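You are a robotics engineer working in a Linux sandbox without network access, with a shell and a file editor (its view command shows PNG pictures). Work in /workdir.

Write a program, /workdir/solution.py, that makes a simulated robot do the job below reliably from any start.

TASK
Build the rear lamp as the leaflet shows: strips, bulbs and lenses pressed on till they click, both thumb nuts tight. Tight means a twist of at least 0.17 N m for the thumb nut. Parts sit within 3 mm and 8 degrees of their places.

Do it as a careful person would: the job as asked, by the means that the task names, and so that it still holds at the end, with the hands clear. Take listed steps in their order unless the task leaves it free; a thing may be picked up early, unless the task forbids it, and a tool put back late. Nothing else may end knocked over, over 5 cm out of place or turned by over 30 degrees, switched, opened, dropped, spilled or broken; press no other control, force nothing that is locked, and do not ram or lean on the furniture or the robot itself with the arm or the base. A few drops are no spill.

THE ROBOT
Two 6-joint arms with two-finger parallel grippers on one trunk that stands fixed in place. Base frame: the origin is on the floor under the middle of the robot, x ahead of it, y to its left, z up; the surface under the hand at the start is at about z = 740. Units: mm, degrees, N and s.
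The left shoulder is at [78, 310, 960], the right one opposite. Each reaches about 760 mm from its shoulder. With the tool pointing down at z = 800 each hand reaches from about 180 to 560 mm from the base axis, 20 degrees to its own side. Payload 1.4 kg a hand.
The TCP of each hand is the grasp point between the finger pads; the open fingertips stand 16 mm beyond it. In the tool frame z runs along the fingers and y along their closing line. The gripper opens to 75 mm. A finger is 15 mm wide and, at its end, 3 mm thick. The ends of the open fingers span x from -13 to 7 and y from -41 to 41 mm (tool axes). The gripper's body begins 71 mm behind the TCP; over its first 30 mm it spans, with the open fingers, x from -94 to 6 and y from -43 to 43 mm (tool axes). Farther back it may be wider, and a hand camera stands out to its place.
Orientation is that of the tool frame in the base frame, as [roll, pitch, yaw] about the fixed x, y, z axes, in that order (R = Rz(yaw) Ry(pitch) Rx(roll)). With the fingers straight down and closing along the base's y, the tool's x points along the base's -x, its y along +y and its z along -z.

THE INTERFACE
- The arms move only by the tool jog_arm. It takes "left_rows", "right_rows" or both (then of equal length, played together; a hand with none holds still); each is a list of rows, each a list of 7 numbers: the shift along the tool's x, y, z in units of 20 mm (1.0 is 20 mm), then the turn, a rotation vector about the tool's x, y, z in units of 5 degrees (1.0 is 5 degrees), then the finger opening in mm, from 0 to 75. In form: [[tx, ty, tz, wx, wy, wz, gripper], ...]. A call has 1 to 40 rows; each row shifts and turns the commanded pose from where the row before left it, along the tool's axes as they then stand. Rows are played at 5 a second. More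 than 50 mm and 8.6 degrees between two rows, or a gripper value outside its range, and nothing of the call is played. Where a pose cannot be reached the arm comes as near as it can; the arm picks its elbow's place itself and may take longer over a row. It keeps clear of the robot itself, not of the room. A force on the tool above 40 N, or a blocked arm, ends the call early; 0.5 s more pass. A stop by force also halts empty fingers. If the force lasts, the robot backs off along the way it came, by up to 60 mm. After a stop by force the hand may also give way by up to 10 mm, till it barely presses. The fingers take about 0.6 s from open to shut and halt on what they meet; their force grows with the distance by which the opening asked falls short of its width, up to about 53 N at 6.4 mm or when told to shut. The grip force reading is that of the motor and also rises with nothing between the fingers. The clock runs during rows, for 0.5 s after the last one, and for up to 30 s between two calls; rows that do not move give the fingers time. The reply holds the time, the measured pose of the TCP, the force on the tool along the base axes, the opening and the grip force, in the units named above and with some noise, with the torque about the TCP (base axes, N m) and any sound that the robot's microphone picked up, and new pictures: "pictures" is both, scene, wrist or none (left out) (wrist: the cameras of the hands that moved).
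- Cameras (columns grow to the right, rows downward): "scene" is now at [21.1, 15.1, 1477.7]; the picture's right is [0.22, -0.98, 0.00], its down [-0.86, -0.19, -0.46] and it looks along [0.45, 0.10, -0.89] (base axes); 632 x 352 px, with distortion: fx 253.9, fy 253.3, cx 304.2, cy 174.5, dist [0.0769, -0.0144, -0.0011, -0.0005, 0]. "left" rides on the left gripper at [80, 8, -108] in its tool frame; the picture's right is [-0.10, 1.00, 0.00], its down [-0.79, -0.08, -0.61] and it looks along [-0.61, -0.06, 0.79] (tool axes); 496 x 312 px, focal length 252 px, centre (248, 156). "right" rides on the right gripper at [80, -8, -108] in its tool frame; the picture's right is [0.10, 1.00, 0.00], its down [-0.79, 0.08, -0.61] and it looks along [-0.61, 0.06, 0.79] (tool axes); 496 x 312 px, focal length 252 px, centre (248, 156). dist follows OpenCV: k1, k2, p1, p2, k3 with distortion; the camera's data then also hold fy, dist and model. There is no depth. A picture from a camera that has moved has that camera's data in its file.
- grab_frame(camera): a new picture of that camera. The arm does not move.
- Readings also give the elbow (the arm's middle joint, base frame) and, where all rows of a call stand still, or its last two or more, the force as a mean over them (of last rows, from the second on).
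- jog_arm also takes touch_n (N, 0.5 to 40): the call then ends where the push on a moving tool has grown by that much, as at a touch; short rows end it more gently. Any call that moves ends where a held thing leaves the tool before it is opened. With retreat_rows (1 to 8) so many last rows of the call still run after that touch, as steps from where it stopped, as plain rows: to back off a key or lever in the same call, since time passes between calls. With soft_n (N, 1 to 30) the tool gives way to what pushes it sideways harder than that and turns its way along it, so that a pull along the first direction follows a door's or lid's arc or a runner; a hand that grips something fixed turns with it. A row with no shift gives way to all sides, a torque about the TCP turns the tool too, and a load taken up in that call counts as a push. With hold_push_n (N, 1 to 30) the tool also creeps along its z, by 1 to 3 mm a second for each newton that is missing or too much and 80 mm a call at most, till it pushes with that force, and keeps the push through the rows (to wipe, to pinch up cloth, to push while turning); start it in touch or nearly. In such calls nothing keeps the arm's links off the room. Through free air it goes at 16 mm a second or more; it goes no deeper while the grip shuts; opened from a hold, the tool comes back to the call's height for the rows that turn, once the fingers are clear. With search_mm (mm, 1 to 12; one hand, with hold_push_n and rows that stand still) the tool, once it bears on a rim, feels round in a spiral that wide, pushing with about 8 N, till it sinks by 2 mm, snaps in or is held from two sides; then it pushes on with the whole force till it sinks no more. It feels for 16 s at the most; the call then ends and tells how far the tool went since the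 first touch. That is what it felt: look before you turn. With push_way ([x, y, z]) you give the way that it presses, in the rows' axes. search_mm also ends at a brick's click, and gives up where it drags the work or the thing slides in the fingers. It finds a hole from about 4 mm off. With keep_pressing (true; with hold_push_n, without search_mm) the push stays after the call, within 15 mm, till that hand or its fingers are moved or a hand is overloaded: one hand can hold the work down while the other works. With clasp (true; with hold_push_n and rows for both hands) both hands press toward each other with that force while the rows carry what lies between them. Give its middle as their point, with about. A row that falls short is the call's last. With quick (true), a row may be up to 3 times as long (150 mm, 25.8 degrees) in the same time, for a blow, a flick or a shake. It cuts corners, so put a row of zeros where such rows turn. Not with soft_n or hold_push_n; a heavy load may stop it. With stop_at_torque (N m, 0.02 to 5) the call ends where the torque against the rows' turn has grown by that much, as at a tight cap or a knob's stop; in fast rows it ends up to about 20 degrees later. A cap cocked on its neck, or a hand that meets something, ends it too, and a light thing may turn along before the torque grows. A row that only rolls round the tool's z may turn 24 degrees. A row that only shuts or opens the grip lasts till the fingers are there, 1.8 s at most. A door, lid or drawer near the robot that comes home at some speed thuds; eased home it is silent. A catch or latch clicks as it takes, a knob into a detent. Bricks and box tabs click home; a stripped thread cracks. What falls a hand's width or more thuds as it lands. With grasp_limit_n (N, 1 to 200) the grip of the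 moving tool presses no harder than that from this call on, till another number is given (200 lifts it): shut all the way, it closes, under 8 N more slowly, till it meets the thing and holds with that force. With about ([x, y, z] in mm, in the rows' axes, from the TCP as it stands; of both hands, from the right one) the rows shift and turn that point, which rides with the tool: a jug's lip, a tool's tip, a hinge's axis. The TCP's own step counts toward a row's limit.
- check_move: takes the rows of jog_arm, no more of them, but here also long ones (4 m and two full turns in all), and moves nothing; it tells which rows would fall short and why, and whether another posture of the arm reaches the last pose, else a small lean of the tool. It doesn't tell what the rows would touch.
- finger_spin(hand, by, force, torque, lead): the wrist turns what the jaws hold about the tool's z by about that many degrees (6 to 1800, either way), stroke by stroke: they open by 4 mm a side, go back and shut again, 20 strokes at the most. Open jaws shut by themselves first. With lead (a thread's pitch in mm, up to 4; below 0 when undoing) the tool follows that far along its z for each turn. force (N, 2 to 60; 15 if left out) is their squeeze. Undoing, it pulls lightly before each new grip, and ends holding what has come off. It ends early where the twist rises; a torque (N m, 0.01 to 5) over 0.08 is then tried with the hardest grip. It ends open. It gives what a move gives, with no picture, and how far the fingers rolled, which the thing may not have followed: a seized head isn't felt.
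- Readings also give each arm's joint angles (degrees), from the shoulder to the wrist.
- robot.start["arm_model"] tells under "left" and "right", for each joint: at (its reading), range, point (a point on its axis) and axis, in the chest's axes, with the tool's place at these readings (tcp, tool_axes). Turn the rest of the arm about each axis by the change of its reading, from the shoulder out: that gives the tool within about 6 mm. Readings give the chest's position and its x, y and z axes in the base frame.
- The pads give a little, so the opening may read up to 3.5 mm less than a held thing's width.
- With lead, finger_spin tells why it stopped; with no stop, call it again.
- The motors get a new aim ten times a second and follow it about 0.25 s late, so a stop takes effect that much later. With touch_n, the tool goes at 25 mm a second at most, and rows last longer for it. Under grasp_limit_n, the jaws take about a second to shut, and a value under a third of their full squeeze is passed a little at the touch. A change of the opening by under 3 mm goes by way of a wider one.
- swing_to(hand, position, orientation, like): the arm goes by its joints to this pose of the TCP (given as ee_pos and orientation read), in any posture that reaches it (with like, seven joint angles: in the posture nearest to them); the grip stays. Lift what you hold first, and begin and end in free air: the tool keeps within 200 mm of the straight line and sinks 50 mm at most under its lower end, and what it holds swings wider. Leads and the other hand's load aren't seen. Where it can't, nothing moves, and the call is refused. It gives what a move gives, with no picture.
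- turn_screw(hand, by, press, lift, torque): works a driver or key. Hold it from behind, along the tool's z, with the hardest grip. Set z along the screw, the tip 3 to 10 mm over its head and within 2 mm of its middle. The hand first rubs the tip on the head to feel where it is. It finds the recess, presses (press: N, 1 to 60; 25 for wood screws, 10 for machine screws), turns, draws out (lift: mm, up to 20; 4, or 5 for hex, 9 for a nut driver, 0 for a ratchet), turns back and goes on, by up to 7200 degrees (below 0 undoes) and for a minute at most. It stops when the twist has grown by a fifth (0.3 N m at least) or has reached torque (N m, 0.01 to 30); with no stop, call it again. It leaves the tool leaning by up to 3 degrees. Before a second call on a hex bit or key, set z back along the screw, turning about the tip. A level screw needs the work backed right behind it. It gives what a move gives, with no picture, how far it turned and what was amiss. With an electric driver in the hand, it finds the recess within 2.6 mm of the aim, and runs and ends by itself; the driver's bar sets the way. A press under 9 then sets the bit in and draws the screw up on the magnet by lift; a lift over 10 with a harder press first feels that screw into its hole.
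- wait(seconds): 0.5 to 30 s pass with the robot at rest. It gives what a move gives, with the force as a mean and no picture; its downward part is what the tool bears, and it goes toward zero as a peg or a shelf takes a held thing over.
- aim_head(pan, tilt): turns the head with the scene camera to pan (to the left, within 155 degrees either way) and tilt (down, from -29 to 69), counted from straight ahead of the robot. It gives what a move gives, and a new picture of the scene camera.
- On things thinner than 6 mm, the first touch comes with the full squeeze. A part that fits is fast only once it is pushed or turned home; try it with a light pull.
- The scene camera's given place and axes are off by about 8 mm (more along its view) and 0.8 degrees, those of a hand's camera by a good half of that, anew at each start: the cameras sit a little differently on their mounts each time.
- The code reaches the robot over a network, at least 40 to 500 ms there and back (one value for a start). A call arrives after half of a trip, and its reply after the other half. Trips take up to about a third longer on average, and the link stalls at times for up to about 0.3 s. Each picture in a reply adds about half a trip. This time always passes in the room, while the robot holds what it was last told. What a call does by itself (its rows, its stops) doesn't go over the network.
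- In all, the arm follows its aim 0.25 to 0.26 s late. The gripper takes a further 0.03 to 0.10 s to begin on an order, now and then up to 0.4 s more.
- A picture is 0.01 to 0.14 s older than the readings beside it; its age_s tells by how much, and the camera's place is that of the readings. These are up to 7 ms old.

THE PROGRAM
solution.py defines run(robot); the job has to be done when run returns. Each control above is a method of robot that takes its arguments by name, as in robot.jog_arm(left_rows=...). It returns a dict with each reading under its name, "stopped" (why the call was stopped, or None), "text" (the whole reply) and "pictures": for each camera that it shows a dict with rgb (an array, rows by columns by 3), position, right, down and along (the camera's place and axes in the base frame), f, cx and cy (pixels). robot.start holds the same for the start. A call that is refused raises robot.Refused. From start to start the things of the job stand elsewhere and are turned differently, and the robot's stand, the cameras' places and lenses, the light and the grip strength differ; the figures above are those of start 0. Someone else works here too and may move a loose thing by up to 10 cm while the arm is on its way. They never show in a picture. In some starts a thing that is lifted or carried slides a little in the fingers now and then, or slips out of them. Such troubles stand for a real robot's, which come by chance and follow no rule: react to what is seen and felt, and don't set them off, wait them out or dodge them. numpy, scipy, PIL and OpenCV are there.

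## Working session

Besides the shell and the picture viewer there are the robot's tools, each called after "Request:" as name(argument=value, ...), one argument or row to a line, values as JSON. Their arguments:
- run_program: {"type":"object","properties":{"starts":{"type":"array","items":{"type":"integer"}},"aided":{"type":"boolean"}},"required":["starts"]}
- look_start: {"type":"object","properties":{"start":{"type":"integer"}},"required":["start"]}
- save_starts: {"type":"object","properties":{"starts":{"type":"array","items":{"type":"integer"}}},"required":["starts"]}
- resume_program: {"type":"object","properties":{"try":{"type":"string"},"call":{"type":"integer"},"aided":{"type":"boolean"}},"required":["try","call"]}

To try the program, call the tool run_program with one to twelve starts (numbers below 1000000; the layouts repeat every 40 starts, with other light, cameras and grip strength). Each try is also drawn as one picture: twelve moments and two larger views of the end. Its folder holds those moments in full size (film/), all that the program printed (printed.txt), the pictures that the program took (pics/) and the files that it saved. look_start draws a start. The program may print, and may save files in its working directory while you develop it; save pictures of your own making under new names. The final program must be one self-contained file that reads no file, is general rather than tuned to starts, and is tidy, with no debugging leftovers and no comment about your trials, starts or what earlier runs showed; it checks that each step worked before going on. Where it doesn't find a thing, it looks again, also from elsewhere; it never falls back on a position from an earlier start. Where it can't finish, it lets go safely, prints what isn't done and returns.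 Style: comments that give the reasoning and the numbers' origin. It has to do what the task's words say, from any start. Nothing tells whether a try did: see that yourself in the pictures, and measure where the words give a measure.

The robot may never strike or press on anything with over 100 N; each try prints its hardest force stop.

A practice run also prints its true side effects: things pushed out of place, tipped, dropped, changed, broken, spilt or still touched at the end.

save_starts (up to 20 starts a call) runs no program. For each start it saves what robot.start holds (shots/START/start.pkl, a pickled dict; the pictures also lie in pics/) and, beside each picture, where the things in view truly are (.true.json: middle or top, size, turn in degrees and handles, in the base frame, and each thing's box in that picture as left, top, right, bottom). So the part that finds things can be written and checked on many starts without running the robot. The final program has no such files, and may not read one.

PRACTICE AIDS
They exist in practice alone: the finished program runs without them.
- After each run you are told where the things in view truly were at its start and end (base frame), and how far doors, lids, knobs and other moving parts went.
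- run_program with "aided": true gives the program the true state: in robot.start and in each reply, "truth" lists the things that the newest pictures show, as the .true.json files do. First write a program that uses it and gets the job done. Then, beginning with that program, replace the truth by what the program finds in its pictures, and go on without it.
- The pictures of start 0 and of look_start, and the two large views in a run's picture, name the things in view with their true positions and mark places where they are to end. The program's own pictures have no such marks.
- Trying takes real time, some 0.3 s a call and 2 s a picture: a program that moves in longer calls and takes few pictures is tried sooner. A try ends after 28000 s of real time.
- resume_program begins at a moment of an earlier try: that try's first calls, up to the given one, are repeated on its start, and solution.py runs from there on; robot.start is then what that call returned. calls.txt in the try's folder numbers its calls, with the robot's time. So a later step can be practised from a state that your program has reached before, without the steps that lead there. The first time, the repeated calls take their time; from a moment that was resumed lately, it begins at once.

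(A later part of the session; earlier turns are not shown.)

```bash
cd /workdir; cat src/60_arm.py src/65_planning.py
```

```text
# ---------------------------------------------------------------- the arms

class Trouble(Exception):
    """A step didn't work out."""


def between(sign, a, b, mm, degrees):
    """Joint angles from a (left out) to b, so that the tool moves by no more than this each time."""
    count = 1
    while True:
        path = np.linspace(a, b, count + 1)
        poses = [forward(sign, q) for q in path]
        steps = np.array([gap(A, B) for A, B in zip(poses, poses[1:])])
        over = max(norm(steps[:, :3], axis=1).max() / mm, norm(steps[:, 3:], axis=1).max() / degrees)
        if over <= 1:
            return list(path[1:])
        count = max(count + 1, int(count * over))


class Link:
    """The robot and its latest reply."""

    def __init__(self, robot):
        self.robot, self.reply = robot, robot.start
        self.caught = 0     # how many parts sit in their catches, by the clicks and pops heard

    def call(self, name, **arguments):
        try:
            self.reply = getattr(self.robot, name)(**arguments)
        except self.robot.Refused as refusal:
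            raise Trouble(f"the robot refused a call: {refusal}") from refusal
        self.caught += self.reply["text"].count("snap") - self.reply["text"].count("pop")
        return self.reply


class Arm(Hand):
    """Moves one arm. Poses are true ones; joint angles are as they read."""

    def __init__(self, name, link, world):
        super().__init__(name)
        self.link, self.world = link, world
        self.other = self.held = None
        self.home = self.polar(85, 220, 980) if self.sign > 0 else self.polar(0, 260, 1190, 0, 60)
        self.asked = 75.            # the opening last asked for
        self.sent = self.last_look = self.q     # sent: the joint readings last commanded
        world.filter.add(self, self.SIGMAS)

    def reading(self, what):
        return self.link.reply[f"{self.name}_{what}"]

    @property
    def q(self):
        roll, pitch, yaw = self.reading("orientation")
        return joints(self.sign, pose(self.reading("ee_pos"),
                                      rot((0, 0, yaw)) @ rot((0, pitch, 0)) @ rot((roll, 0, 0))))

    @property
    def pose(self):
        return self.true(self.q)

    @property
    def opening(self):
        return self.reading("opening")

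    @property
    def push(self):
        """How hard the tool bears down; to be read after rows that stand still."""
        return self.link.reply.get(f"{self.name}_mean force", self.reading("force"))[2]

    def polar(self, azimuth, radius, z, turn=0, tilt=0):
        """A tool pose given from the arm's foot."""
        return tool_pose((*(shoulder(self.sign) + radius * along(azimuth))[:2], z), azimuth + turn, tilt)

    def near(self, T):
        """A pose, drawn in towards the arm's foot or pushed out as far as is needed to reach it."""
        inwards = along(heading(shoulder(self.sign) - T[:3, 3]))
        for by in sorted(range(-200, 200, 4), key=abs):
            moved = shifted(T, by * inwards)
            if self.slack(moved) > 1 and guard_room(self.sign, self.aim(moved)) > 1.5:
                return moved
        return T

    def balls(self, q, opening=None, empty=False):
        """Balls that cover the arm and what it holds."""
        hand = gripper_balls(self.opening if opening is None else opening)
        if self.held and not empty:
            hand = np.vstack([hand, balls(put(self.held.T, skin(self.held)), 0)])
        T = self.true(q)
        hand[:, :3] = put(T, hand[:, :3])
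        return np.vstack([link_balls(chain(self.sign, joints(self.sign, T))), hand])

    def play(self, path, opening=None, still=0, look=False, touching=False, **how):
        """Moves through joint readings, a row each. Returns whether nothing cut that short."""
        self.asked = self.asked if opening is None else float(np.clip(opening, 0, 75))
        stops = [self.sent, *path]
        poses = [forward(self.sign, q) for q in stops]
        steps = [gap(A, B) for A, B in zip(poses, poses[1:])] + [np.zeros(6)] * max(still, look)
        rows = [[*map(float, x / (20, 20, 20, 5, 5, 5)), self.asked] for x in steps]
        for first in range(0, len(rows), 40):
            shown = {"pictures": "wrist"} if look and first + 40 >= len(rows) else {}
            reply = self.link.call("jog_arm", **{f"{self.name}_rows": rows[first:first + 40]}, **shown, **how)
            cut_short = reply["stopped"] or "out of reach" in reply["text"]
            if cut_short:
                self.sent = self.q
            if self.held and not self.asked:
                self.check_grip(cut_short)
            if cut_short:
                return False
        self.sent = stops[-1]
        if path and not touching:
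            # Rows are relative, and the command can't be read. In free air the tool rests
            # within about 1 mm of it, so the readings keep its estimate from drifting.
            off = norm(gap(poses[-1], forward(self.sign, self.q))[:3])
            self.sent = self.sent + (self.q - self.sent) * np.clip(off / 3 - .3, .3, .9)
        return True

    def check_grip(self, wait):
        """Notices a part that has slipped out: the fingers have shut further."""
        if wait:
            self.link.call("wait", seconds=.6)
        if self.opening < KINDS[self.held.kind].width - 6:
            part, self.sent = self.held, self.q
            self.world.lose(part)
            self.held = None
            raise Trouble(f"the {part} slipped out of the fingers")

    def line(self, T, opening=None, mm=20, degrees=6, **how):
        """Moves the tool straight to a pose."""
        start = self.true(self.sent)
        x = gap(start, T)
        count = int(max(norm(x[:3]) / mm, norm(x[3:]) / degrees)) + 1
        return self.play([self.aim(start @ step(x * (i + 1) / count)) for i in range(count)], opening, **how)

    def travel(self, T, opening=None, look=False):
        """Moves to a pose through free air."""
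        wide = self.opening if self.held or opening is None else max(opening, self.opening)
        stops = [self.sent, *Room(self.world, self).route(self.aim(T), wide)]
        mm = 30 if self.held else 45
        path = [q for a, b in zip(stops, stops[1:]) for q in between(self.sign, a, b, mm, 8)]
        if not self.play(path, opening, look=look):
            raise Trouble(f"the {self.name} arm was stopped on its way")

    def view(self):
        """The picture of the latest reply, or a new one."""
        if self.name not in self.link.reply["pictures"]:
            self.play([], look=True)
        view = View(self.link.reply["pictures"][self.name])
        view.joints, view.opening = self.q, self.opening
        fingers = finger_shape(view.opening, self.mount[:3, 3])
        view.inner = np.pad(view.free[2:-2, 2:-2], 2)   # the fingers hide nothing that lies between them
        view.paint(view.free, [put(inv(self.mount), lump) for lump in fingers.lumps], 0, 2)
        view.paint(view.inner, [put(inv(self.mount), fingers.lumps[-1])], 0, 2)
        other = [PLATE, *arm_lumps(self.other.sign, self.other.q)]
        view.paint(view.free, [put(inv(self.camera(view)), lump) for lump in other], 0, 4)
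        # The play of a joint is new once it has moved by a few degrees.
        keep = .95 * np.exp(-abs(view.joints - self.last_look) / 4)
        self.world.filter.fade(self.slots[15:], self.PLAY, keep)
        self.error[15:] *= keep
        self.last_look = view.joints
        self.world.develop(view, self)
        return view


# ---------------------------------------------------------------- how to hold a part

PINCH = pose((0, 0, 10))        # the spot between the pads that holds a part: 6 mm from their tips
NIP = pose((3, 0, 14))          # the farthest spot that still holds a part which lies on the table


class Kind:
    """How a kind of part is handled.

    It is width wide at the points where it is pinched with squeeze, and top high; the
    fingertips stay above foot. On its way to its seat it is free of everything while it is
    more than clear above it, and it has found its way in once it is lower than caught. There
    it is pushed with up to firm, which is about twice what it takes to make it click.
    A turn by turn degrees hinders its way in as much as a shift by 1 mm.
    """

    def __init__(self, width, points, top, foot, squeeze, clear, caught, firm=6, clicks=False, turn=0., tilt=0):
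        self.width, self.points, self.top, self.foot, self.squeeze = width, points, top, foot, squeeze
        self.clear, self.caught, self.firm, self.clicks = clear, caught, firm, clicks
        self.turn, self.tilt = turn, tilt
        self.open = min(width + 14, 75)

    def hold(self, point, turn, tilt):
        """The tool's pose in the part's frame."""
        T = tool_pose(point, turn, tilt) @ inv(PINCH)
        return raised(T, max(self.foot - put(T, FINGER[2:5])[:, 2].min(), 0))

    def nip(self, short, turn, tilt):
        """A hold at full stretch, short of the part's middle, and as low as the hand's camera allows."""
        T = tool_pose((*(-short * along(turn))[:2], 0), turn, tilt) @ inv(NIP)
        body = gripper_balls(0)
        T = raised(T, 2.5 - (put(T, body[:, :3])[:, 2] - body[:, 3]).min())
        return raised(T, max(self.top - 14 - (T @ NIP)[2, 3], 0))

    def straddle(self, hold):
        """How far the fingers have to draw back till they are clear of the part."""
        return min((self.top + 4 - put(hold, (0, 0, 16))[2]) / max(-hold[2, 2], .1), self.width / 2 + 16)


KINDS = {"strip": Kind(24, [(0, 0, 11.5)], 14, 8, 50, clear=4.5, caught=2.5, firm=9, clicks=True, turn=1.3),
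         "cup": Kind(43, [(0, 0, 10.5)], 15, 3, 30, clear=9.6, caught=5.5),
         # From a slanting grip the hand's camera sees the bulb's blade.
         "bulb": Kind(17.3, [(0, 0, 25.5)], 34, 17, 40, clear=10, caught=4, firm=14, clicks=True, turn=5, tilt=30),
         "lens": Kind(52, [(0, 0, 27)], 40, 6, 45, clear=17, caught=5, firm=11, clicks=True),
         "bezel": Kind(64, [(-37, 0, 8.5), (37, 0, 8.5)], 9, 2.5, 50, clear=37, caught=4, firm=8, turn=.33),
         "nut": Kind(22.5, [(0, 0, 11.5)], 15, 5, 25, clear=8, caught=3, firm=5)}


def backed(T, by):
    """A tool pose drawn back along the fingers."""
    return T @ pose((0, 0, -by))


def alike(part, T):
    """The poses in which a part fits a seat at T. A flat one may lean a little: that lengthens the arm's reach."""
    if part.round:
        return [T @ spin(turn) for turn in range(0, 360, 15)]
    angles = [0] if part.kind == "bulb" else [0, -2.5, 2.5, -5, 5]
    return [T @ spin(turn) @ pose(turn=(angle, 0, 0)) for turn in (0, 180) for angle in angles]


def stretch(points, arm):
    """How far points lie from the middle of an arm's reach."""
    return abs(norm((points - shoulder(arm.sign))[..., :2], axis=-1) - 350)


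class Planner:
    """Chooses arm and grip for a part, and a spot to regrip it at if one grip won't do."""

    def __init__(self, world, arms, part, but=()):
        self.world, self.arms, self.part, self.kind = world, arms, part, KINDS[part.kind]
        self.rooms = {arm: Room(world, arm, [part, *but], alone=True) for arm in arms}
        self.seatings = {}
        self.wide = 75 if part.kind == "strip" else self.kind.open      # the opening for a grip that slides it
        room = self.rooms[arms[0]]
        self.around = room.frames[1:], room.solids[1:]      # all but the table top

    def effort(self, arm, T, hold, opening, rise, margin=1):
        """How awkward it is to hold the part at T, to raise it, and to draw the fingers back.

        It is inf if that can't be done.
        """
        tool = T @ hold
        poses = [tool, backed(tool, self.kind.straddle(hold)), raised(tool, rise)]
        slack = least = np.inf
        for T in poses:
            slack = min(slack, arm.slack(T))
            if slack < 1.5 + margin:
                return np.inf
        for T in [*poses, arm.near(backed(tool, 50))]:
            least = min(least, self.rooms[arm].clearance(arm.aim(T), opening, empty=True))
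            if least < margin:
                return np.inf
        return abs(arm.aim(tool)[5]) / 90 + 8 / slack + 1 / np.clip(least, .5, 4)

    def grips(self):
        """The tool's possible poses in the part's frame."""
        kind = self.kind
        turns = {"strip": (0, 180), "bezel": np.r_[-45:46:15, 135:226:15]}.get(
            self.part.kind, range(0, 360, 15))
        return [kind.hold(point, turn, tilt) for tilt in ((20, 30, 40, 47) if kind.tilt else (0, 10, 20, 30, 40, 47))
                for point in kind.points for turn in turns]

    def distrust(self, arm, hold):
        """A grip counts as worse the more it slants, and the more it is like one that has failed."""
        return abs(180 - lean(hold) - self.kind.tilt) / 20 + sum(
            1 + 3 * (norm(gap(hold, failed)[3:]) < 25) for name, failed in self.part.failures if name == arm.name)

    def holds(self, T):
        """Ways to take the part where it lies at T: (effort, arm, hold), the best first."""
        ways = [(self.effort(arm, T, hold, self.kind.open, 5) + self.distrust(arm, hold), arm, hold)
                for hold in self.grips() for arm in self.arms]
        return sorted((way for way in ways if way[0] < np.inf), key=lambda way: way[0])

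    def placing(self, arm, hold, poses, rise, margin=1):
        """Of several poses, the one that the part is best brought to in this grip: effort, pose."""
        return min(((self.effort(arm, T, hold, self.kind.width + 8, rise, margin) + lean(T) / 2, T) for T in poses),
                   key=lambda way: way[0])

    def seating(self, arm, hold, seat):
        """The effort of bringing the part to its seat in a grip."""
        # For a round part the turn of the grip makes no difference.
        key = arm, round(lean(hold)) if self.part.round else hold.tobytes()
        if key not in self.seatings:
            effort = self.placing(arm, hold, alike(self.part, seat), self.kind.clear + 5)[0]
            self.seatings[key] = effort + abs(180 - lean(hold) - self.kind.tilt) / 20
        return self.seatings[key]

    def direct(self, T, seat, worse=1.3):
        """The best grip that takes the part from T to its seat: (effort, arm, hold).

        None if all are so much worse at the seat than the easiest that it is better to regrip.
        """
        easiest = min(self.seating(arm, hold, seat) for hold in self.grips() for arm in self.arms)
        ways = [(effort + self.seating(arm, hold, seat), arm, hold) for effort, arm, hold in self.holds(T)
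                if self.seating(arm, hold, seat) < easiest + worse]
        return min(ways, key=lambda way: way[0], default=None)

    def leeway(self, T, brink=-15):
        """How far the part, lying at T, is from other things, and from a line brink beyond the table's edge."""
        outline = put(T, skin(self.part))
        edge = (TABLE_HALF - abs(put(inv(self.world.table.T), outline)[:, :2])).min()
        return min(depth(outline, *self.around).min(), edge + brink)

    def spots(self, seat):
        """Free poses on the table, place by place; first where both the part and its seat are handy."""
        places = grid(range(240, 660, 25), range(-400, 750, 25), [TABLE])
        free = depth(places + 3 * UP, *self.around).min(0) - self.kind.width / 2
        here = self.part.pose
        giver, taker = (min(self.arms, key=lambda arm: stretch(T[:3, 3], arm)) for T in (here, seat))
        cost = (np.maximum(stretch(places, giver), stretch(places, taker)) - 2 * np.minimum(free, 45)
                + .1 * norm(places - here[:3, 3], axis=1))
        for place in places[free > 14][cost[free > 14].argsort()]:
            poses = [pose(place, (0, 0, turn)) for turn in range(0, 360, 15)]
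            yield [T for T in poses if self.leeway(T) > 10]

    def relay(self, ways, seat, suits):
        """A grip out of ways, and a pose on the table that it leads to and that suits."""
        tries = 40
        for poses, _ in zip(self.spots(seat), range(80)):
            for _, arm, hold in ways[:4]:
                efforts = [self.effort(arm, T, hold, self.kind.width + 8, 20) for T in poses]
                for i in np.argsort(efforts)[:1 if self.part.round else 4]:
                    if efforts[i] < np.inf and (tries := tries - 1) > 0 and suits(poses[i]):
                        return arm, hold, poses[i]
        raise Trouble(f"no place found to set the {self.part} down")

    def first_grip(self, ways, seat):
        """The arm and the grip, out of ways, to pick the part up with, and whether they lead straight to its seat."""
        way = self.direct(self.part.pose, seat)
        if not way:
            try:
                return *self.relay(ways, seat, lambda T: self.direct(T, seat))[:2], False
            except Trouble:
                way = self.direct(self.part.pose, seat, np.inf)
        if not way:
            return *self.relay(ways, seat, lambda T: self.direct(T, seat, np.inf))[:2], False
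        return *way[1:], True

    def regripping(self, arm, seat):
        """Where an arm is to set the part down for a better grip."""
        ways = [(0, arm, inv(self.part.T))]
        for suits in (lambda T: self.direct(T, seat), lambda T: self.direct(T, seat, np.inf)):
            with suppress(Trouble):
                return self.relay(ways, seat, suits)[2]
        return self.relay(ways, seat, self.holds)[2]

    def slides(self, arm):
        """Grips that are only good for sliding the part: doubt, hold, and the part's pose once they shut.

        A round part is nipped at full stretch. The bezel is taken by any ring, from any side.
        A strip is taken askew; the jaws turn it square to themselves.
        """
        kind, T = self.kind, self.part.pose
        if self.part.kind in ROUND:
            outwards = heading(T[:3, 3] - shoulder(arm.sign)) - heading(T[:3, 0])
            for share, aside, tilt in grid((-.05, .05, .12, .19), (0, -10, 10, -25, 25), range(42, 68, 2)):
                hold = kind.nip(share * kind.width, outwards + aside, tilt)
                if (hold @ NIP)[2, 3] < kind.top - 2.5 - .1 * kind.top * (kind.top > 20):
                    yield 15 * share + (hold @ NIP)[2, 3] / kind.top, hold, T
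            return
        strip = self.part.kind == "strip"
        for u, skew, tilt in grid((0, -20, 20) if strip else (-37, 37, -111, 111),
                                  (0, -20, 20, -40, 40) + (-56, 56) * strip, (0, 10, 20, 30, 40, 47, 52)):
            turned = pose((u, 0, 0), (0, 0, skew)) @ pose((-u, 0, 0))
            for turn in (0, 180):
                hold = turned @ kind.hold((u, 0, kind.points[0][2]), turn, tilt)
                fingers = put(T @ hold, gripper_balls(75)[:, :3])
                if distance(self.part, fingers).min() > 2.5:
                    yield abs(u) / 100 + abs(skew) / 40 + tilt / 40, hold, T @ turned if strip else T

    def drag(self):
        """A way to slide the part to where it can be picked up: arm, hold, the pose in it, the goal. Or None."""
        T, kind = self.part.pose, self.kind
        ways = [(doubt + self.effort(arm, T, hold, self.wide, 3, .5) + self.distrust(arm, hold) / 3, arm, hold, gripped)
                for arm in self.arms for doubt, hold, gripped in self.slides(arm)]
        shifts = [far * along(way) for far in (10, 30, 60, 90, 130) for way in range(0, 360, 20)]
        tries = 25
        for effort, arm, hold, gripped in sorted(ways, key=lambda way: way[0])[:12]:
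            if effort == np.inf or min(self.leeway(T @ step(gap(T, gripped) * i / 4), 20) for i in range(5)) < 0:
                continue
            held = inv(gripped) @ T @ hold
            for shift in sorted(shifts, key=lambda shift: stretch(T[:3, 3] + shift, arm) + .4 * norm(shift)):
                path = [shifted(gripped, shift * share) for share in np.linspace(1, 0, int(norm(shift) / 12) + 2)[:-1]]
                if (all(self.leeway(P, 0) > min(6, self.leeway(gripped, 0) - 1) for P in path)
                        and all(self.effort(arm, P, held, kind.width + 8, 3, .5) < np.inf for P in path)
                        and (tries := tries - 1) > 0 and len(self.holds(path[0])) > self.part.round):
                    return arm, hold, gripped, path[0]
        return None
```

```bash
cd /workdir; cat src/70_handling.py src/72_nuts.py
```

```text
# ---------------------------------------------------------------- handling parts

FLEX = .15      # mm by which a newton bends the arm without showing in its readings


def seen_from(T, frame, sigmas):
    """The covariance of a pose T that errs by these amounts along and about the axes of frame."""
    A = slopes(lambda d: gap(T, frame @ step(d) @ inv(frame) @ T), 6)
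    return A @ np.diag(np.square(sigmas)) @ A.T


class Handling:
    def rest(self, thing, on, T, covariance):
        thing.on, thing.T = on, T
        self.world.filter.fade(thing.slots, np.zeros(6))
        self.world.filter.loosen(thing.slots, covariance)

    def look(self, arm, part):
        """Takes in a picture: the lamp, which tells where the hand is, then the part. Returns if it showed."""
        view, world = arm.view(), self.world
        world.locate(view)
        for thing in world.mounted("bezel", "lens"):
            if thing is not part:
                world.observe(view, thing, world.unhidden(view, thing), least=.7)
        if part.on is not arm:
            return world.observe(view, part, world.unhidden(view, part), least=.45,
                                 moved=None if part.on else np.diag(np.square([4, 4, 1, 1, 1, 4])))
        sliding = seen_from(part.T, PINCH, [1, .1, 1, .2, 2.5, 1])      # all that the pads leave free
        world.filter.loosen(part.slots, .12 ** 2 * sliding)
        return world.observe(view, part, view.inner, least=.45, moved=4 ** 2 * sliding)

    def take_turn(self, arm):
        if norm(arm.other.q - arm.other.aim(arm.other.home)) > 10:
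            arm.other.travel(arm.other.home)

    def watch(self, arm, part, hold, opening):
        """Looks at a part on the way to it: someone may have moved it, or put something beside it."""
        world, view, before = self.world, arm.view(), part.pose
        seen = part in world.scan(view)
        if part in world.things and not seen:   # from low down only its outline can be judged
            seen = world.observe(view, part, world.unhidden(view, part), least=.45)
        if part not in world.things or apart(before, part.pose) > 15:
            raise Trouble(f"the {part} isn't where it was")
        if Planner(world, [arm], part).effort(arm, part.pose, hold, opening, 3, -1) == np.inf:
            raise Trouble(f"the fingers have no room at the {part}")
        return seen

    def grasp(self, arm, part, hold, opening, squeeze):
        """Shuts the fingers on a part; hold is the tool's pose in the part's frame."""
        kind, tool = KINDS[part.kind], part.pose @ hold
        part.failures.append((arm.name, hold))      # till it has worked
        self.take_turn(arm)
        looks = [backed(hold, 60), backed(hold, kind.straddle(hold) + 4)]
        if lean(hold) < 148:    # from a slanting hand the camera doesn't look down
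            above = tool_pose(tool[:3, 3] + 140 * UP - 50 * along(heading(tool[:3, 2])), heading(tool[:3, 2]), 15)
            looks.insert(0, inv(part.pose) @ above)
        seen = []
        for T in looks:
            (arm.line if T is looks[-1] else arm.travel)(arm.near(part.pose @ T), opening, look=True)
            seen.append(self.watch(arm, part, hold, opening))
        if not any(seen[-2:]):
            part.belief -= 1
            raise Trouble(f"the {part} doesn't show clearly")
        arm.line(part.pose @ hold, mm=8, still=2)
        trace("at grip", gap(part.pose @ hold, arm.pose))
        if norm(gap(part.pose @ hold, arm.pose)[:3]) > 4:
            raise Trouble(f"the fingers don't get to the {part}")
        arm.play([], 0, still=2, grasp_limit_n=squeeze)
        if abs(arm.opening - kind.width + 1) > 4.5:
            self.world.filter.loosen(part.slots, np.diag([25, 25, 0, 0, 0, 25]))
            raise Trouble(f"the fingers missed the {part}")
        part.failures.pop()

    def carry(self, arm, part, T, hold):
        """Counts a part, which lay at T as the jaws shut, as being in the hand."""
        upright = inv(arm.pose) @ pose((T @ hold @ PINCH)[:3, 3], (0, 0, heading(arm.pose[:3, 1]) - 90))
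        T = inv(arm.pose) @ T
        T[1, 3] -= put(T @ hold, PINCH[:3, 3])[1]       # the jaws centre it
        arm.held, part.misses = part, []
        self.rest(part, arm, T, seen_from(T, upright, [1.5, .3, .6, .3, 1, 1.2]))

    def pick(self, arm, part, hold):
        kind = KINDS[part.kind]
        self.grasp(arm, part, hold, kind.open, kind.squeeze)
        self.carry(arm, part, part.pose, hold)
        tool = raised(arm.pose, 13)     # straight up first: a bulb may stand in the rack
        arm.line(arm.near(tool), mm=7)
        arm.line(arm.near(backed(raised(tool, 10), 12)), mm=12)

    def drag(self, arm, part, hold, gripped, goal):
        """Slides a part along the table, barely lifted. The jaws turn it to the pose gripped as they shut."""
        start = part.pose
        self.grasp(arm, part, hold, Planner(self.world, [arm], part).wide, 25)
        self.carry(arm, part, part.pose @ inv(start) @ gripped, inv(gripped) @ start @ hold)
        goal = shifted(part.pose, (goal - gripped)[:3, 3] * (1, 1, 0))
        arm.line(raised(part.pose, 2) @ inv(part.T))
        arm.line(raised(goal, 2) @ inv(part.T), mm=8)
        arm.line(raised(goal, 5) @ inv(part.T))
        self.land(arm, goal, 5, 5)

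    def let_go(self, arm, on, T, sigmas):
        """Opens the fingers a little, so that they brush nothing, and draws them back."""
        part = arm.held
        kind, tool = KINDS[part.kind], arm.pose
        straddle = kind.straddle(inv(part.T))
        arm.play([], kind.width + 8, still=3)
        arm.held = None
        self.rest(part, on, T, np.diag(np.square(sigmas)))
        arm.line(backed(tool, straddle), mm=10)
        arm.line(arm.near(backed(tool, 50)), look=True)
        if on and part.kind == "cup":       # it mirrors the housing, and can't be made out on it
            return self.world.locate(arm.view())
        return self.look(arm, part)

    def height(self, arm, T):
        """How high the held part is above pose T."""
        return arm.held.pose[2, 3] - T[2, 3] + FLEX * arm.push

    def lower(self, arm, T, height, clear, caught, firm):
        """Lowers the held part towards pose T from this height above it, feeling its way.

        The arm is a spring of about 2 N/mm, so short steps keep the push small. It ends at
        a click, or at a push of firm; at a light touch, while the part is higher than caught.
        """
        part, before, lead, friction = arm.held, self.link.caught, np.zeros(3), None
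        while height > -8 - firm / 1.5:
            height -= 3
            arm.line(shifted(T, lead + height * UP) @ inv(part.T), mm=1.6, still=3, touching=True)
            trace("lower", height, gap(T, part.pose), arm.push)
            friction = np.clip(arm.push, 0, 4) if friction is None else friction
            if self.link.caught > before or arm.push - friction > (firm if self.height(arm, T) < caught else 4):
                return
            if height > clear:      # friction also leaves the tool a little beside its command
                lead[:2] = np.clip(lead[:2] + .8 * (T - part.pose)[:2, 3], -2, 2)

    def ease(self, arm):
        """Takes the push off, where the tool is."""
        arm.play([arm.aim(raised(arm.pose, .3))], still=1, touching=True)

    def land(self, arm, T, height, doubt):
        """Stands the held part on the table at T, from this height above it, and lets go."""
        part = arm.held
        self.lower(arm, T, height, 3, 4, 2.5)
        self.ease(arm)
        here = pose((*part.pose[:2, 3], T[2, 3]), (0, 0, heading(part.pose[:3, 0])))
        self.let_go(arm, None, here, [doubt, doubt, .3, .15, .15, 1.5 * doubt])

    def set_down(self, arm, T):
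        part = arm.held
        arm.travel(raised(T, 20) @ inv(part.T), look=True)
        self.look(arm, part)
        arm.line(raised(T, 7) @ inv(part.T), mm=8)
        self.land(arm, T, 7, 2)

    def blade_views(self, arm):
        """Tool poses from which the camera sees a held bulb's blade against the bare, dark deck."""
        deck = put(self.world.housing.T, (0, FRAMES[0][1] + 7, DECK))
        blade = put(arm.held.T, (0, 0, 5))
        ray = (blade - arm.mount[:3, 3]) / norm(blade - arm.mount[:3, 3])
        room, views = Room(self.world, arm, alone=True), []
        for behind, yaw, tilt in grid((30, 45, 65), range(0, 360, 30), (0, 15, 30)):
            T = tool_pose((0, 0, 0), yaw, tilt)
            T = shifted(T, deck - put(T, blade + behind * ray))
            if arm.slack(T) > 4 and room.clearance(arm.aim(T)) > 8:
                views.append((behind / 30 + abs(arm.aim(T)[5]) / 60 + tilt / 30, yaw, T))
        views.sort(key=lambda view: view[0])
        return list({yaw: next(T for _, other, T in views if other == yaw) for _, yaw, _ in views}.values())

    def find_blade(self, arm):
        """Finds which way the blade of the held bulb points. Returns whether that worked."""
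        world, bulb = self.world, arm.held
        shape = SHAPES["bladed", bulb.colour]
        for T in self.blade_views(arm)[:3]:
            arm.travel(T, look=True)
            self.look(arm, bulb)
            view = arm.view()
            world.filter.loosen(bulb.slots, np.diag([.1, .1, .1, .3, .3, 25]))
            M, slots, A = world.link(view, bulb)
            fits = {}
            for turn in range(-90, 90, 10):
                R = np.kron(np.eye(2), rot((0, 0, turn)))
                N, prior = M @ spin(turn), R.T @ world.filter.spread(slots, A) @ R
                fits[turn] = view.fit(shape, N, prior, view.inner, least=3,
                                      start=view.sweep(shape, N, prior, view.inner)[0])
            shares = [fit[2] for fit in fits.values()]
            turn = max(fits, key=lambda turn: fits[turn][2])
            trace("blade", turn, np.array(shares), fits[turn][0])
            if max(shares) > max(np.median(shares) + .1, .5):
                turn += fits[turn][0][5]
                bulb.T, bulb.round, bulb.shape = bulb.T @ spin(turn), False, shape
                world.filter.turn(bulb.slots, spin(turn))
                world.observe(view, bulb, view.inner)
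                bulb.shape = SHAPES["bulb", bulb.colour]
                return True
        return False

    def next_try(self, arm, T):
        """Where near pose T the held part most likely goes in, given where it hasn't.

        Pictures leave its place in doubt by about 2 mm along the camera's view and 1.2 mm
        otherwise; the chamfers make up for a good 1 mm.
        """
        part = arm.held
        turn = KINDS[part.kind].turn
        axes = pose(T[:3, 3], (0, 0, heading(arm.pose[:3, 1]) - 90))
        offsets = grid(np.arange(-16, 17), np.arange(-10, 11), np.arange(-12, 13) if turn else [0]) * .4
        odds = -.5 * ((offsets / (2, 1.2, 1.2)) ** 2).sum(1)
        for weight, tool in part.misses:
            P = self.world.housing.T @ tool @ part.T
            miss = [*put(inv(axes), P[:3, 3])[:2], turn and wrap(heading(P[:3, 0]) - heading(T[:3, 0]), 180) / turn]
            odds -= weight * np.exp(-.5 * ((offsets - miss) ** 2).sum(1))
        x, y, twist = offsets[odds.argmax()]
        trace("try", x, y, twist * turn)
        return shifted(T, axes[:3, :3] @ (x, y, 0)) @ spin(twist * turn)

    def regrip(self, arm, higher):
        part, T = arm.held, arm.held.pose
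        self.ease(arm)
        arm.play([], KINDS[part.kind].width + 6, still=2, touching=True)
        arm.line(raised(arm.pose, higher), touching=True)
        arm.play([], 0, still=2, touching=True)
        part.T = inv(arm.pose) @ T

    def press(self, arm, T):
        """Lowers the held part into a seat at T. Returns whether it went down, and whether it is fast there."""
        part, before = arm.held, self.link.caught
        kind = KINDS[part.kind]
        self.lower(arm, T, kind.clear + 7, kind.clear, kind.caught, kind.firm)
        tips = put(inv(T) @ arm.pose, (0, 0, 16))[2] + FLEX * arm.push
        if part.kind == "strip" and self.link.caught <= before and tips < 7.5:
            self.regrip(arm, 3.5)       # the fingertips may stand on the frame
            self.lower(arm, T, part.pose[2, 3] - T[2, 3] + 3, np.inf, np.inf, kind.firm)
        clicked = self.link.caught > before and self.height(arm, T) < kind.caught + 3
        down = self.height(arm, T) < kind.caught and apart(part.pose, T) < 5
        return down or clicked, clicked if kind.clicks else down

    def insert(self, arm, seat):
        """Tries the held part in its seat, given in the housing's frame, and lets go of it if it is fast.

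        Sliding it round in search of the way in would drag the housing along, so it is lifted
        between tries. Returns whether it went all the way down.
        """
        part, housing = arm.held, self.world.housing
        kind = KINDS[part.kind]
        part.misses = [(weight * .4, tool) for weight, tool in part.misses]     # a new look is worth more
        arm.travel(arm.near(raised(housing.T @ seat, max(kind.clear, 20) + 22) @ inv(part.T)), look=True)
        self.look(arm, part)
        arm.line(raised(housing.T @ seat, kind.clear + 8) @ inv(part.T), mm=10, look=True)
        self.look(arm, part)
        compare(self, part, seat)
        for _ in range(5):
            T = self.next_try(arm, housing.T @ seat)
            arm.line(raised(T, kind.clear + 7) @ inv(part.T))
            down, fast = self.press(arm, T)
            trace("pressed", down, fast, self.height(arm, T))
            height = self.height(arm, T)
            part.misses += [(3, inv(housing.T) @ arm.pose)] * (not down)
            self.ease(arm)
            # Pushing may shift the housing, and the part in the fingers.
            self.world.filter.loosen(housing.slots, np.diag(np.square([.4, .4, 0, 0, 0, .12])))
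            if fast:
                self.let_go(arm, housing, pose(seat[:3, 3], (0, 0, heading(seat[:3, 0]))), [.5, .5, .3, .3, .3, .3])
                trace("seated", gap(seat, part.T))
                return True
            self.world.filter.loosen(part.slots, seen_from(part.T, PINCH, [.4, .05, .4, .1, 1.2, .5]))
            arm.line(raised(arm.pose, kind.clear + 7 - height), mm=4, touching=True)
            if down:
                return True
        return False

    def poke(self, part):
        """Presses on a mounted part with the shut fingertips, till a click or 12 N."""
        planner, top = Planner(self.world, self.arms, part), (0, 0, KINDS[part.kind].top)
        holds = [(backed(tool_pose(top, turn, tilt), 16), tilt) for turn in range(0, 360, 30) for tilt in (0, 10, 20)]
        effort, arm, hold = min(((planner.effort(arm, part.pose, hold, 0, 25) + tilt / 10, arm, hold)
                                 for hold, tilt in holds for arm in self.arms), key=lambda way: way[0])
        if effort == np.inf:
            return
        self.take_turn(arm)
        arm.travel(raised(part.pose @ hold, 25), 0, look=True)
        self.look(arm, part)
        T, before = part.pose @ hold, self.link.caught
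        arm.line(raised(T, 2), mm=8, still=3)
        for height in range(0, -16, -2):
            arm.line(raised(T, height), mm=1.1, still=3, touching=True)
            if self.link.caught > before or arm.push > 12:
                break
        trace("poked", str(part), self.link.caught - before, arm.push)
        arm.line(raised(T, 25), mm=5, touching=True)

    def uncover(self, part):
        """Gets a part that no grip can lift within reach: by sliding it, or by clearing away what is in the way."""
        world = self.world
        way = Planner(world, self.arms, part).drag()
        if way:
            trace("plan", str(part), way[0].name, "drag", 180 - lean(way[1]), part.pose[:3, 3], way[3][:3, 3])
            return self.drag(way[0], part, *way[1:])
        others = [thing for thing in world.loose() if thing is not part and thing.kind in KINDS]
        others = sorted(others, key=lambda thing: distance(thing, part.pose[None, :3, 3])[0])[:5]
        for count in range(1, len(others) + 1):
            planner = Planner(world, self.arms, part, others[:count])
            if planner.holds(part.pose) or planner.drag():
                other = others[count - 1]
                planner = Planner(world, self.arms, other)
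                arm, hold, T = planner.relay(planner.holds(other.pose), world.housing.T,
                                             lambda T: apart(T, part.pose) > 200)
                trace("plan", str(other), arm.name, "aside", other.pose[:3, 3], T[:3, 3])
                self.pick(arm, other, hold)
                return self.set_down(arm, T)
        raise Trouble(f"the {part} is out of the hands' reach")

    def bring(self, part, seat):
        """Gets a part into a hand that can take it to its seat; returns the arm and the seat's best turn."""
        world = self.world
        for _ in range(8):
            goal, direct = world.housing.T @ seat, True
            if not part.on:
                planner = Planner(world, self.arms, part)
                ways = planner.holds(part.pose)
                if not ways:
                    self.uncover(part)
                    continue
                arm, hold, direct = planner.first_grip(ways, goal)
                trace("plan", str(part), arm.name, "direct" if direct else "relay", 180 - lean(hold), part.pose[:3, 3])
                self.pick(arm, part, hold)
            arm = part.on
            if direct and part.kind == "bulb" and not self.find_blade(arm):
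                raise Trouble("the bulb's blade can't be made out")
            planner, goal = Planner(world, self.arms, part), world.housing.T @ seat
            effort, T = planner.placing(arm, inv(part.T), alike(part, goal), planner.kind.clear + 5, -1)
            if direct and effort < np.inf:
                return arm, inv(world.housing.T) @ T
            self.set_down(arm, planner.regripping(arm, goal))
        raise Trouble(f"no grip on the {part} suits its seat")


# ---------------------------------------------------------------- tightening
# A nut runs down freely for about six turns; then its twist grows by 0.01 N m a degree.

TWIST = .25     # N m: safely over the 0.17 asked for, and about what the housing stands without sliding
NUT_SEATS = [pose((*place, DECK + 11.8)) for place in STUDS]    # on the bezel, which rests on the lenses' flanges
THREAD = 6      # a nut slides onto its stud till it is this far above its seat


class Tightening:
    def stroke(self, nut, seat):
        """The arm and the holds, 8 degrees apart, of the longest clockwise stroke on a nut."""
        kind, planner = KINDS["nut"], Planner(self.world, self.arms, nut)
        best = 0, None, []
        for arm in self.arms:
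            for tilt in (0, 10, 20, 30, 40):
                holds = [kind.hold(kind.points[0], turn, tilt) for turn in range(360, 0, -8)]
                free = [planner.effort(arm, self.world.housing.T @ seat, hold, kind.width + 8, 0) < np.inf
                        for hold in holds]
                for first in np.flatnonzero(free):
                    length = (2 * free)[first:].index(False)
                    if length - tilt / 5 > best[0]:
                        best = length - tilt / 5, arm, (2 * holds)[first:first + length]
        if len(best[2]) < 6:
            raise Trouble("no hand has room to turn the nut")
        return best[1:]

    def twist(self, arm):
        """The torque against a clockwise turn; single readings scatter by 0.025 N m."""
        readings = [arm.reading("wrist_torque")[2]]
        return np.mean(readings + [self.link.call("wait", seconds=.5)[f"{arm.name}_wrist_torque"][2]])

    def run_down(self, arm, nut, seat, holds):
        """Turns a nut till it resists. Returns the torque that the arm reads while the nut runs freely."""
        kind, idle = KINDS["nut"], [.04]
        path = [arm.aim(self.world.housing.T @ seat @ hold) for hold in holds]
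        for _ in range(9 * 45 // len(path)):
            arm.play([], 0, still=2, grasp_limit_n=15)      # a light grip slips before the thread suffers
            if abs(arm.opening - kind.width) > 4:
                self.world.lose(nut)
                raise Trouble("the nut isn't on its stud")
            free = arm.play(path[1:], touching=True, stop_at_torque=.08)
            idle += [arm.reading("wrist_torque")[2]] * free
            arm.play([], kind.width + 8, still=2, touching=True)
            arm.play(path[np.argmin([abs(q[5] - arm.q[5]) for q in path])::-1])
            if not free:
                return np.median(idle)
        raise Trouble("the nut turns without end")

    def pull_up(self, arm, seat, holds, idle):
        """Turns a nut on in small steps. Returns whether it has reached the twist."""
        path = [arm.aim(self.world.housing.T @ seat @ hold) for hold in holds[:10]]
        arm.play([], 0, still=2, grasp_limit_n=45)
        twists = [0]
        for q in (q for a, b in zip(path, path[1:]) for q in np.linspace(a, b, 4)[1:]):
            arm.play([q], still=2, touching=True)
            twists.append(self.twist(arm) - idle)
            trace("twist", twists[-1])
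            if min(twists[-2:]) > TWIST - .05 and sum(twists[-2:]) > 2 * TWIST:
                break
        self.ease(arm)
        arm.play([], KINDS["nut"].width + 8, still=3, touching=True)
        return sum(twists[-2:]) > 2 * TWIST

    def tighten(self, nut, fully):
        """Screws down a nut that sits on its stud, till it resists or fully."""
        kind, housing = KINDS["nut"], self.world.housing
        seat = min(NUT_SEATS, key=lambda seat: apart(seat, nut.T))
        arm, holds = self.stroke(nut, seat)
        trace("stroke", arm.name, len(holds), 180 - lean(holds[0]))
        self.take_turn(arm)
        for _ in range(4):
            arm.travel(arm.near(backed(housing.T @ seat @ holds[0], 40)), kind.width + 8, look=True)
            self.look(arm, nut)
            arm.line(housing.T @ seat @ holds[0], mm=8, still=2)
            if nut not in self.idle:
                self.idle[nut] = self.run_down(arm, nut, seat, holds)
                trace("run down", self.idle[nut])
            tight = not fully or self.pull_up(arm, seat, holds, self.idle[nut])
            arm.line(arm.near(backed(arm.pose, 45)), mm=10, look=True)
            # The twist may have turned the housing a little.
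            self.world.filter.loosen(housing.slots, np.diag(np.square([2, 3, 0, 0, 0, 1])))
            self.rest(nut, housing, seat, np.diag(np.square([.5, .5, 2, .3, .3, 1])))
            self.look(arm, nut)
            trace("nut", tight, gap(seat, nut.T))
            if tight:
                return
        raise Trouble("the nut doesn't get tight")
```

```bash
cd /workdir; cat src/75_search.py src/80_job.py
```

```text
# ---------------------------------------------------------------- finding things

def covers(camera, places):
    """Which places a hand camera shows with room around them, clear of shut fingers and the plate."""
    x, y, z = put(inv(camera), places).T
    ray = camera[:3, 3] - places
    passes = places + ray * (PLATE[:, 2].max() - TABLE) / ray[:, 2:]
    return (well_seen(camera, places, Hand.RANGE - 25) & (abs(x) < .8 * z) & (y > -.48 * z)
            & ((y < -.2 * z) | (abs(x) > .3 * z)) & (abs(passes[:, :2]) > PLATE.max(0)[:2] + 10).any(1))


class Search:
    def head_view(self, pan):
        view = View(self.link.call("aim_head", pan=float(pan), tilt=62)["pictures"]["scene"])
        robot = [PLATE] + [lump for arm in self.arms for lump in arm_lumps(arm.sign, arm.q)]
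        view.paint(view.free, [put(inv(view.given), lump) for lump in robot], 0, 2)
        self.world.develop(view, self.head)
        return view

    def overview(self):
        """Finds housing, table and leaflet with the head's camera."""
        world, shape = self.world, SHAPES["housing", None]
        first = self.link.reply["head pan, tilt"][0]
        for pan in first + np.array([0, 35, -35, 70, -70]):
            view = self.head_view(pan)
            score, T = world.search(view, shape, pose(470 * along(pan) + TABLE * UP), 340, 14,
                                    range(0, 180, 10), world.unhidden(view, None))
            if score > .5:
                break
        else:
            raise Trouble("the housing isn't in sight")
        view = self.head_view(heading(T[:3, 3]))
        free = world.unhidden(view, None)
        score, T = world.search(view, shape, T, 24, 3, np.r_[-8:9:2, 172:189:2], free)
        world.housing = world.add("housing", None, T)
        world.observe(view, world.housing, free, T, least=.3)
        # The table lies about as the housing does; its y axis points away from the robot.
        yaw = heading(T[:3, 3]) - 90
        T = pose(T[:3, 3], (0, 0, yaw + wrap(heading(T[:3, 0]) - yaw, 180)))
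        # Within an arm's reach, the housing is in the table's near half.
        table, T = world.search(view, SHAPES["table", None], T @ pose((0, 130, 0)), 200, 15, range(-12, 13, 3), free)
        world.table = world.add("table", None, T)
        world.observe(view, world.table, free, least=.3)
        world.develop(view, self.head)
        leaflet, T = world.search(view, SHAPES["leaflet", None], world.table.T, 300, 10, range(-12, 13, 3), free)
        world.leaflet = world.add("leaflet", None, T)
        world.observe(view, world.leaflet, free, least=.1)
        world.discover(view, "bezel", None)
        trace("overview", score, table, leaflet, [(t.T[:2, 3], heading(t.T[:3, 0])) for t in world.things])

    def glance(self, arm, T):
        """A picture from a tool pose; None if the arm can't get there."""
        self.take_turn(arm)
        if Room(self.world, arm).clearance(arm.aim(T), 15) > 8:
            with suppress(Trouble):
                arm.travel(T, 15, look=True)
                return arm.view()
        return None

    def calibrate(self, arm):
        """Finds the camera's place on the gripper, then the arm's errors from views of the housing."""
        world, housing = self.world, self.world.housing
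        self.take_turn(arm)
        views = []
        for opening in (75, 45, 15):    # against the light wall and leaflet the dark fingers show best
            arm.travel(arm.polar(20, 300, 1150, 0, 55), opening, look=True)
            views.append(arm.view())
        arm.mount, share = arm.find_mount(views)
        trace("mount", arm.mount[:3, 3], share)
        way = housing.T[:3, 3] - shoulder(arm.sign)
        azimuth, radius = heading(way), norm(way[:2])
        for aside, short, z, turn, tilt in ((0, 80, 920, 0, 0), (0, 60, 870, 45, 10), (0, 60, 870, -45, 10),
                                            (15 * arm.sign, 120, 880, 0, 25)):
            # Closer to the arm's foot, a slanting hand would meet it.
            T = arm.near(arm.polar(azimuth + aside, np.clip(radius - short, 200 + 5 * tilt, 400), z, turn, tilt))
            view = self.glance(arm, T) or self.glance(arm, arm.near(raised(shifted(T, 40 * along(azimuth)), 50)))
            if not view:
                continue
            doubt = world.doubt(view, housing)
            if doubt[:2].max() > 8:
                free = world.unhidden(view, housing, [])
                _, T = world.search(view, housing.shape, housing.T, min(4 * doubt[:2].max() + 6, 70), 3,
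                                    np.arange(-4, 5) * max(.7 * doubt[5], 1), free)
                world.observe(view, housing, free, T)
            else:
                world.scan(view, thorough=True)
        trace("errors", arm.error[:9])

    def places(self):
        """Where on the table a part could lie within the arms' reach."""
        world = self.world
        places = put(world.table.T, grid(*(np.arange(12 - half, half, 25) for half in TABLE_HALF), [0]))
        reach = np.min([norm((places - shoulder(arm.sign))[:, :2], axis=1) for arm in self.arms], 0)
        x, y, _ = put(inv(world.leaflet.T), places).T
        return places[(reach < 780) & ((y < 0) | (abs(x) > LEAFLET_HALF[0]))
                      & (distance(world.housing, places + 3 * UP) > 0)]

    def survey(self, arm, places, done, least):
        """Looks these places over, each time from where most of what is still unseen shows.

        It ends when done() or when no view is left that is worth least places.
        """
        self.surveys += 1       # each one looks from somewhat other points
        poses = [arm.polar(azimuth + 4 * (self.surveys % 4), radius, z, turn, tilt) for azimuth, radius, z, turn, tilt in
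                 product(range(-105, 121, 15), (240, 330, 420, 490), (930, 870), (-90, -50, 0, 50, 90), (0, 20))]
        sights = np.array([covers(T @ arm.mount, places) for T in poses])
        worth = np.ones(len(places))
        while not done():
            doubtful = sum(norm(places - thing.T[:3, 3], axis=1) < 25 for thing in self.world.loose() if thing.belief < 2)
            gains = sights @ (worth + 30 * doubtful * worth)
            order = (-gains / [800 + apart(T, arm.pose) for T in poses]).argsort()
            room = Room(self.world, arm, alone=True)
            best = next((i for i in order if gains[i] >= least and arm.slack(poses[i]) > 5
                         and room.clearance(arm.aim(poses[i]), 15) > 30), None)
            if best is None:
                return
            worth[sights[best]] *= .2
            sights[best] = False
            view = self.glance(arm, poses[best])
            if view:
                self.world.scan(view, thorough=True)
            trace("surveyed", gains[best], poses[best][:3, 3])

    def missing(self):
        """The sorts of parts of which too few have been seen twice."""
        things = [(thing.kind, thing.colour) for thing in self.world.things if thing.belief >= 2 or thing.on]
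        return [sort for sort, (number, _, _) in EVIDENT.items() if things.count(sort) < number and sort[0] != "rack"]

    def take_stock(self):
        """Calibrates each arm and lets it look over its side of the table."""
        places = self.places()
        reach = [norm(places - shoulder(arm.sign), axis=1) for arm in self.arms]
        for arm, own, other in zip(self.arms, reach, reach[::-1]):
            self.calibrate(arm)
            self.survey(arm, places[own < other + 40], lambda: not self.missing(), 25)
        for arm in self.arms[::-1]:
            self.survey(arm, places, lambda: not self.missing(), 6)

    def find(self, kind, colour, seat):
        """A loose part of this sort; if none is known, it is sought, first near where one went missing."""
        world = self.world

        def known():
            return [thing for thing in world.loose() if (thing.kind, thing.colour) == (kind, colour)]

        def done():
            return world.count(kind, colour) >= EVIDENT[kind, colour][0]

        places = self.places()
        if not done() and (kind, colour) in world.last_seen:
            spot = world.last_seen.pop((kind, colour))
            for arm in sorted(self.arms, key=lambda arm: norm(spot - shoulder(arm.sign))):
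                self.survey(arm, places[norm(places - spot, axis=1) < 140], done, 4)
        for arm in self.arms:
            self.survey(arm, places, known, 3)
        if not known():
            raise Trouble(f"no {colour or 'more'} {kind} is to be seen")
        return min(known(), key=lambda thing: (thing.belief < 2, apart(thing.T, world.housing.T @ seat)))


# ---------------------------------------------------------------- the job

def on_housing(place, height=0.):
    return pose((*place, DECK + height))


# The leaflet's steps in their order: kind, colour, and the seat in the housing's frame.
STEPS = ([("strip", None, on_housing(place)) for place in FRAMES]
         + [("cup", None, on_housing(place)) for place in SOCKETS]
         + [(kind, colour, on_housing(place)) for kind in ("bulb", "lens") for place, colour in zip(SOCKETS, LIGHTS)]
         + [("bezel", None, on_housing((0, SOCKETS[0][1]), 3.2))]
         + [("nut", None, raised(seat, THREAD)) for seat in NUT_SEATS])


class Job(Handling, Tightening, Search):
    def __init__(self, robot):
        self.link, self.world, self.head = Link(robot), World(), Head()
        self.world.filter.add(self.head, Head.SIGMAS)
        self.arms = left, right = [Arm(name, self.link, self.world) for name in ("left", "right")]
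        left.other, right.other = right, left
        self.steps = list(STEPS)    # what is still to do
        self.idle = {}              # for each nut that is run down: the torque read while it ran freely
        self.tight = set()
        self.surveys = 0

    def free_hands(self):
        """After a trouble: sets down what a hand still holds, and draws the fingers back from the work."""
        for arm in self.arms:
            if arm.held:
                part = arm.held
                arm.line(arm.near(raised(arm.pose, 25)), mm=8)
                planner = Planner(self.world, self.arms, part)
                self.set_down(arm, planner.relay([(0, arm, inv(part.T))], self.world.housing.T, planner.holds)[2])
            elif arm.pose[2, 3] < TABLE + 100:
                arm.play([], arm.asked or arm.opening + 12, still=3)
                arm.line(arm.near(backed(arm.pose, 50)), mm=10)

    def persist(self, action, *arguments, tries=6):
        """Does a step, anew after each trouble."""
        for left in reversed(range(tries)):
            try:
                self.free_hands() if left < tries - 1 else None
                return action(*arguments)
            except Trouble as trouble:
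                print(f"{trouble}{'; trying again' if left else ''}")
                trace("TROUBLE", trouble)
                if not left:
                    raise

    def mount(self, part):
        """Puts a part into the seat of the next step."""
        for _ in range(3):
            down = self.insert(*self.bring(part, self.steps[0][2]))
            if part.on is self.world.housing:
                return
            # The two red lenses look alike, but each clicks in one of the two seats only.
            if down and part.kind == "lens":
                twin = max(i for i, step in enumerate(self.steps) if step[:2] == self.steps[0][:2])
                self.steps[0], self.steps[twin] = self.steps[twin], self.steps[0]
        part.failures.append((part.on.name, inv(part.T)))
        raise Trouble(f"the {part} doesn't go in")

    def do_step(self):
        kind, colour, seat = self.steps[0]
        there = [thing for thing in self.world.mounted(kind) if apart(thing.T, seat) < 20]
        part = there[0] if there else self.find(kind, colour, seat)
        if not there:
            self.mount(part)
        if kind == "nut":
            self.tighten(part, fully=False)
        self.steps.pop(0)
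        checkpoint(self, f"{part} on")

    def popped(self):
        """How many parts have been heard to pop out of their catches, and not to click in again."""
        return len(self.world.mounted("strip", "bulb", "lens")) - self.link.caught

    def secure(self):
        """Presses parts home again if any has popped out, as lenses do when the bezel is drawn down."""
        lenses = self.world.mounted("lens")
        bare = [part for part in self.world.mounted("strip", "bulb") if all(apart(part.T, lens.T) > 20 for lens in lenses)]
        for part in 2 * lenses + bare + lenses:
            if self.popped() <= 0:
                self.link.call("wait", seconds=1)
            if self.popped() <= 0:
                return
            self.poke(part)

    def build(self):
        if not self.world.housing:
            for arm in self.arms:
                arm.play(between(arm.sign, arm.q, arm.aim(arm.home), 45, 8))
            self.overview()
            self.persist(self.take_stock)
            trace('things', [(str(t), t.belief, t.T[:3, 3].round().tolist()) for t in self.world.loose()], self.missing())
            checkpoint(self, "begun")
        while self.steps:
            popped = self.popped()
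            self.persist(self.do_step)
            if self.popped() > max(popped, 0):
                self.persist(self.secure)
        # The nuts are pulled up by turns, so that neither slackens as the other seats the bezel.
        first, second = self.world.mounted("nut")
        for nut in (first, second, first):
            self.persist(self.tighten, nut, True)
            self.tight.add(nut)
        checkpoint(self, "tight")
        self.persist(self.secure)

    def withdraw(self):
        self.free_hands()
        for arm in self.arms:
            arm.travel(arm.home)

    def undone(self):
        left = [f"{colour} {kind}" if colour else kind for kind, colour, _ in self.steps]
        return left + ["a nut isn't tight"] * (2 - len(self.tight)) + ["a part has popped out"] * self.popped()


def run(robot):
    job = getjob(robot)
    try:
        job.build()
    except Trouble as trouble:
        print(f"Giving up: {trouble}.")
    try:
        job.persist(job.withdraw, tries=3)
    except Trouble:
        print("The hands couldn't be drawn clear.")
    print(f"Not done: {', '.join(job.undone())}." if job.undone() else "The lamp is built.")
```

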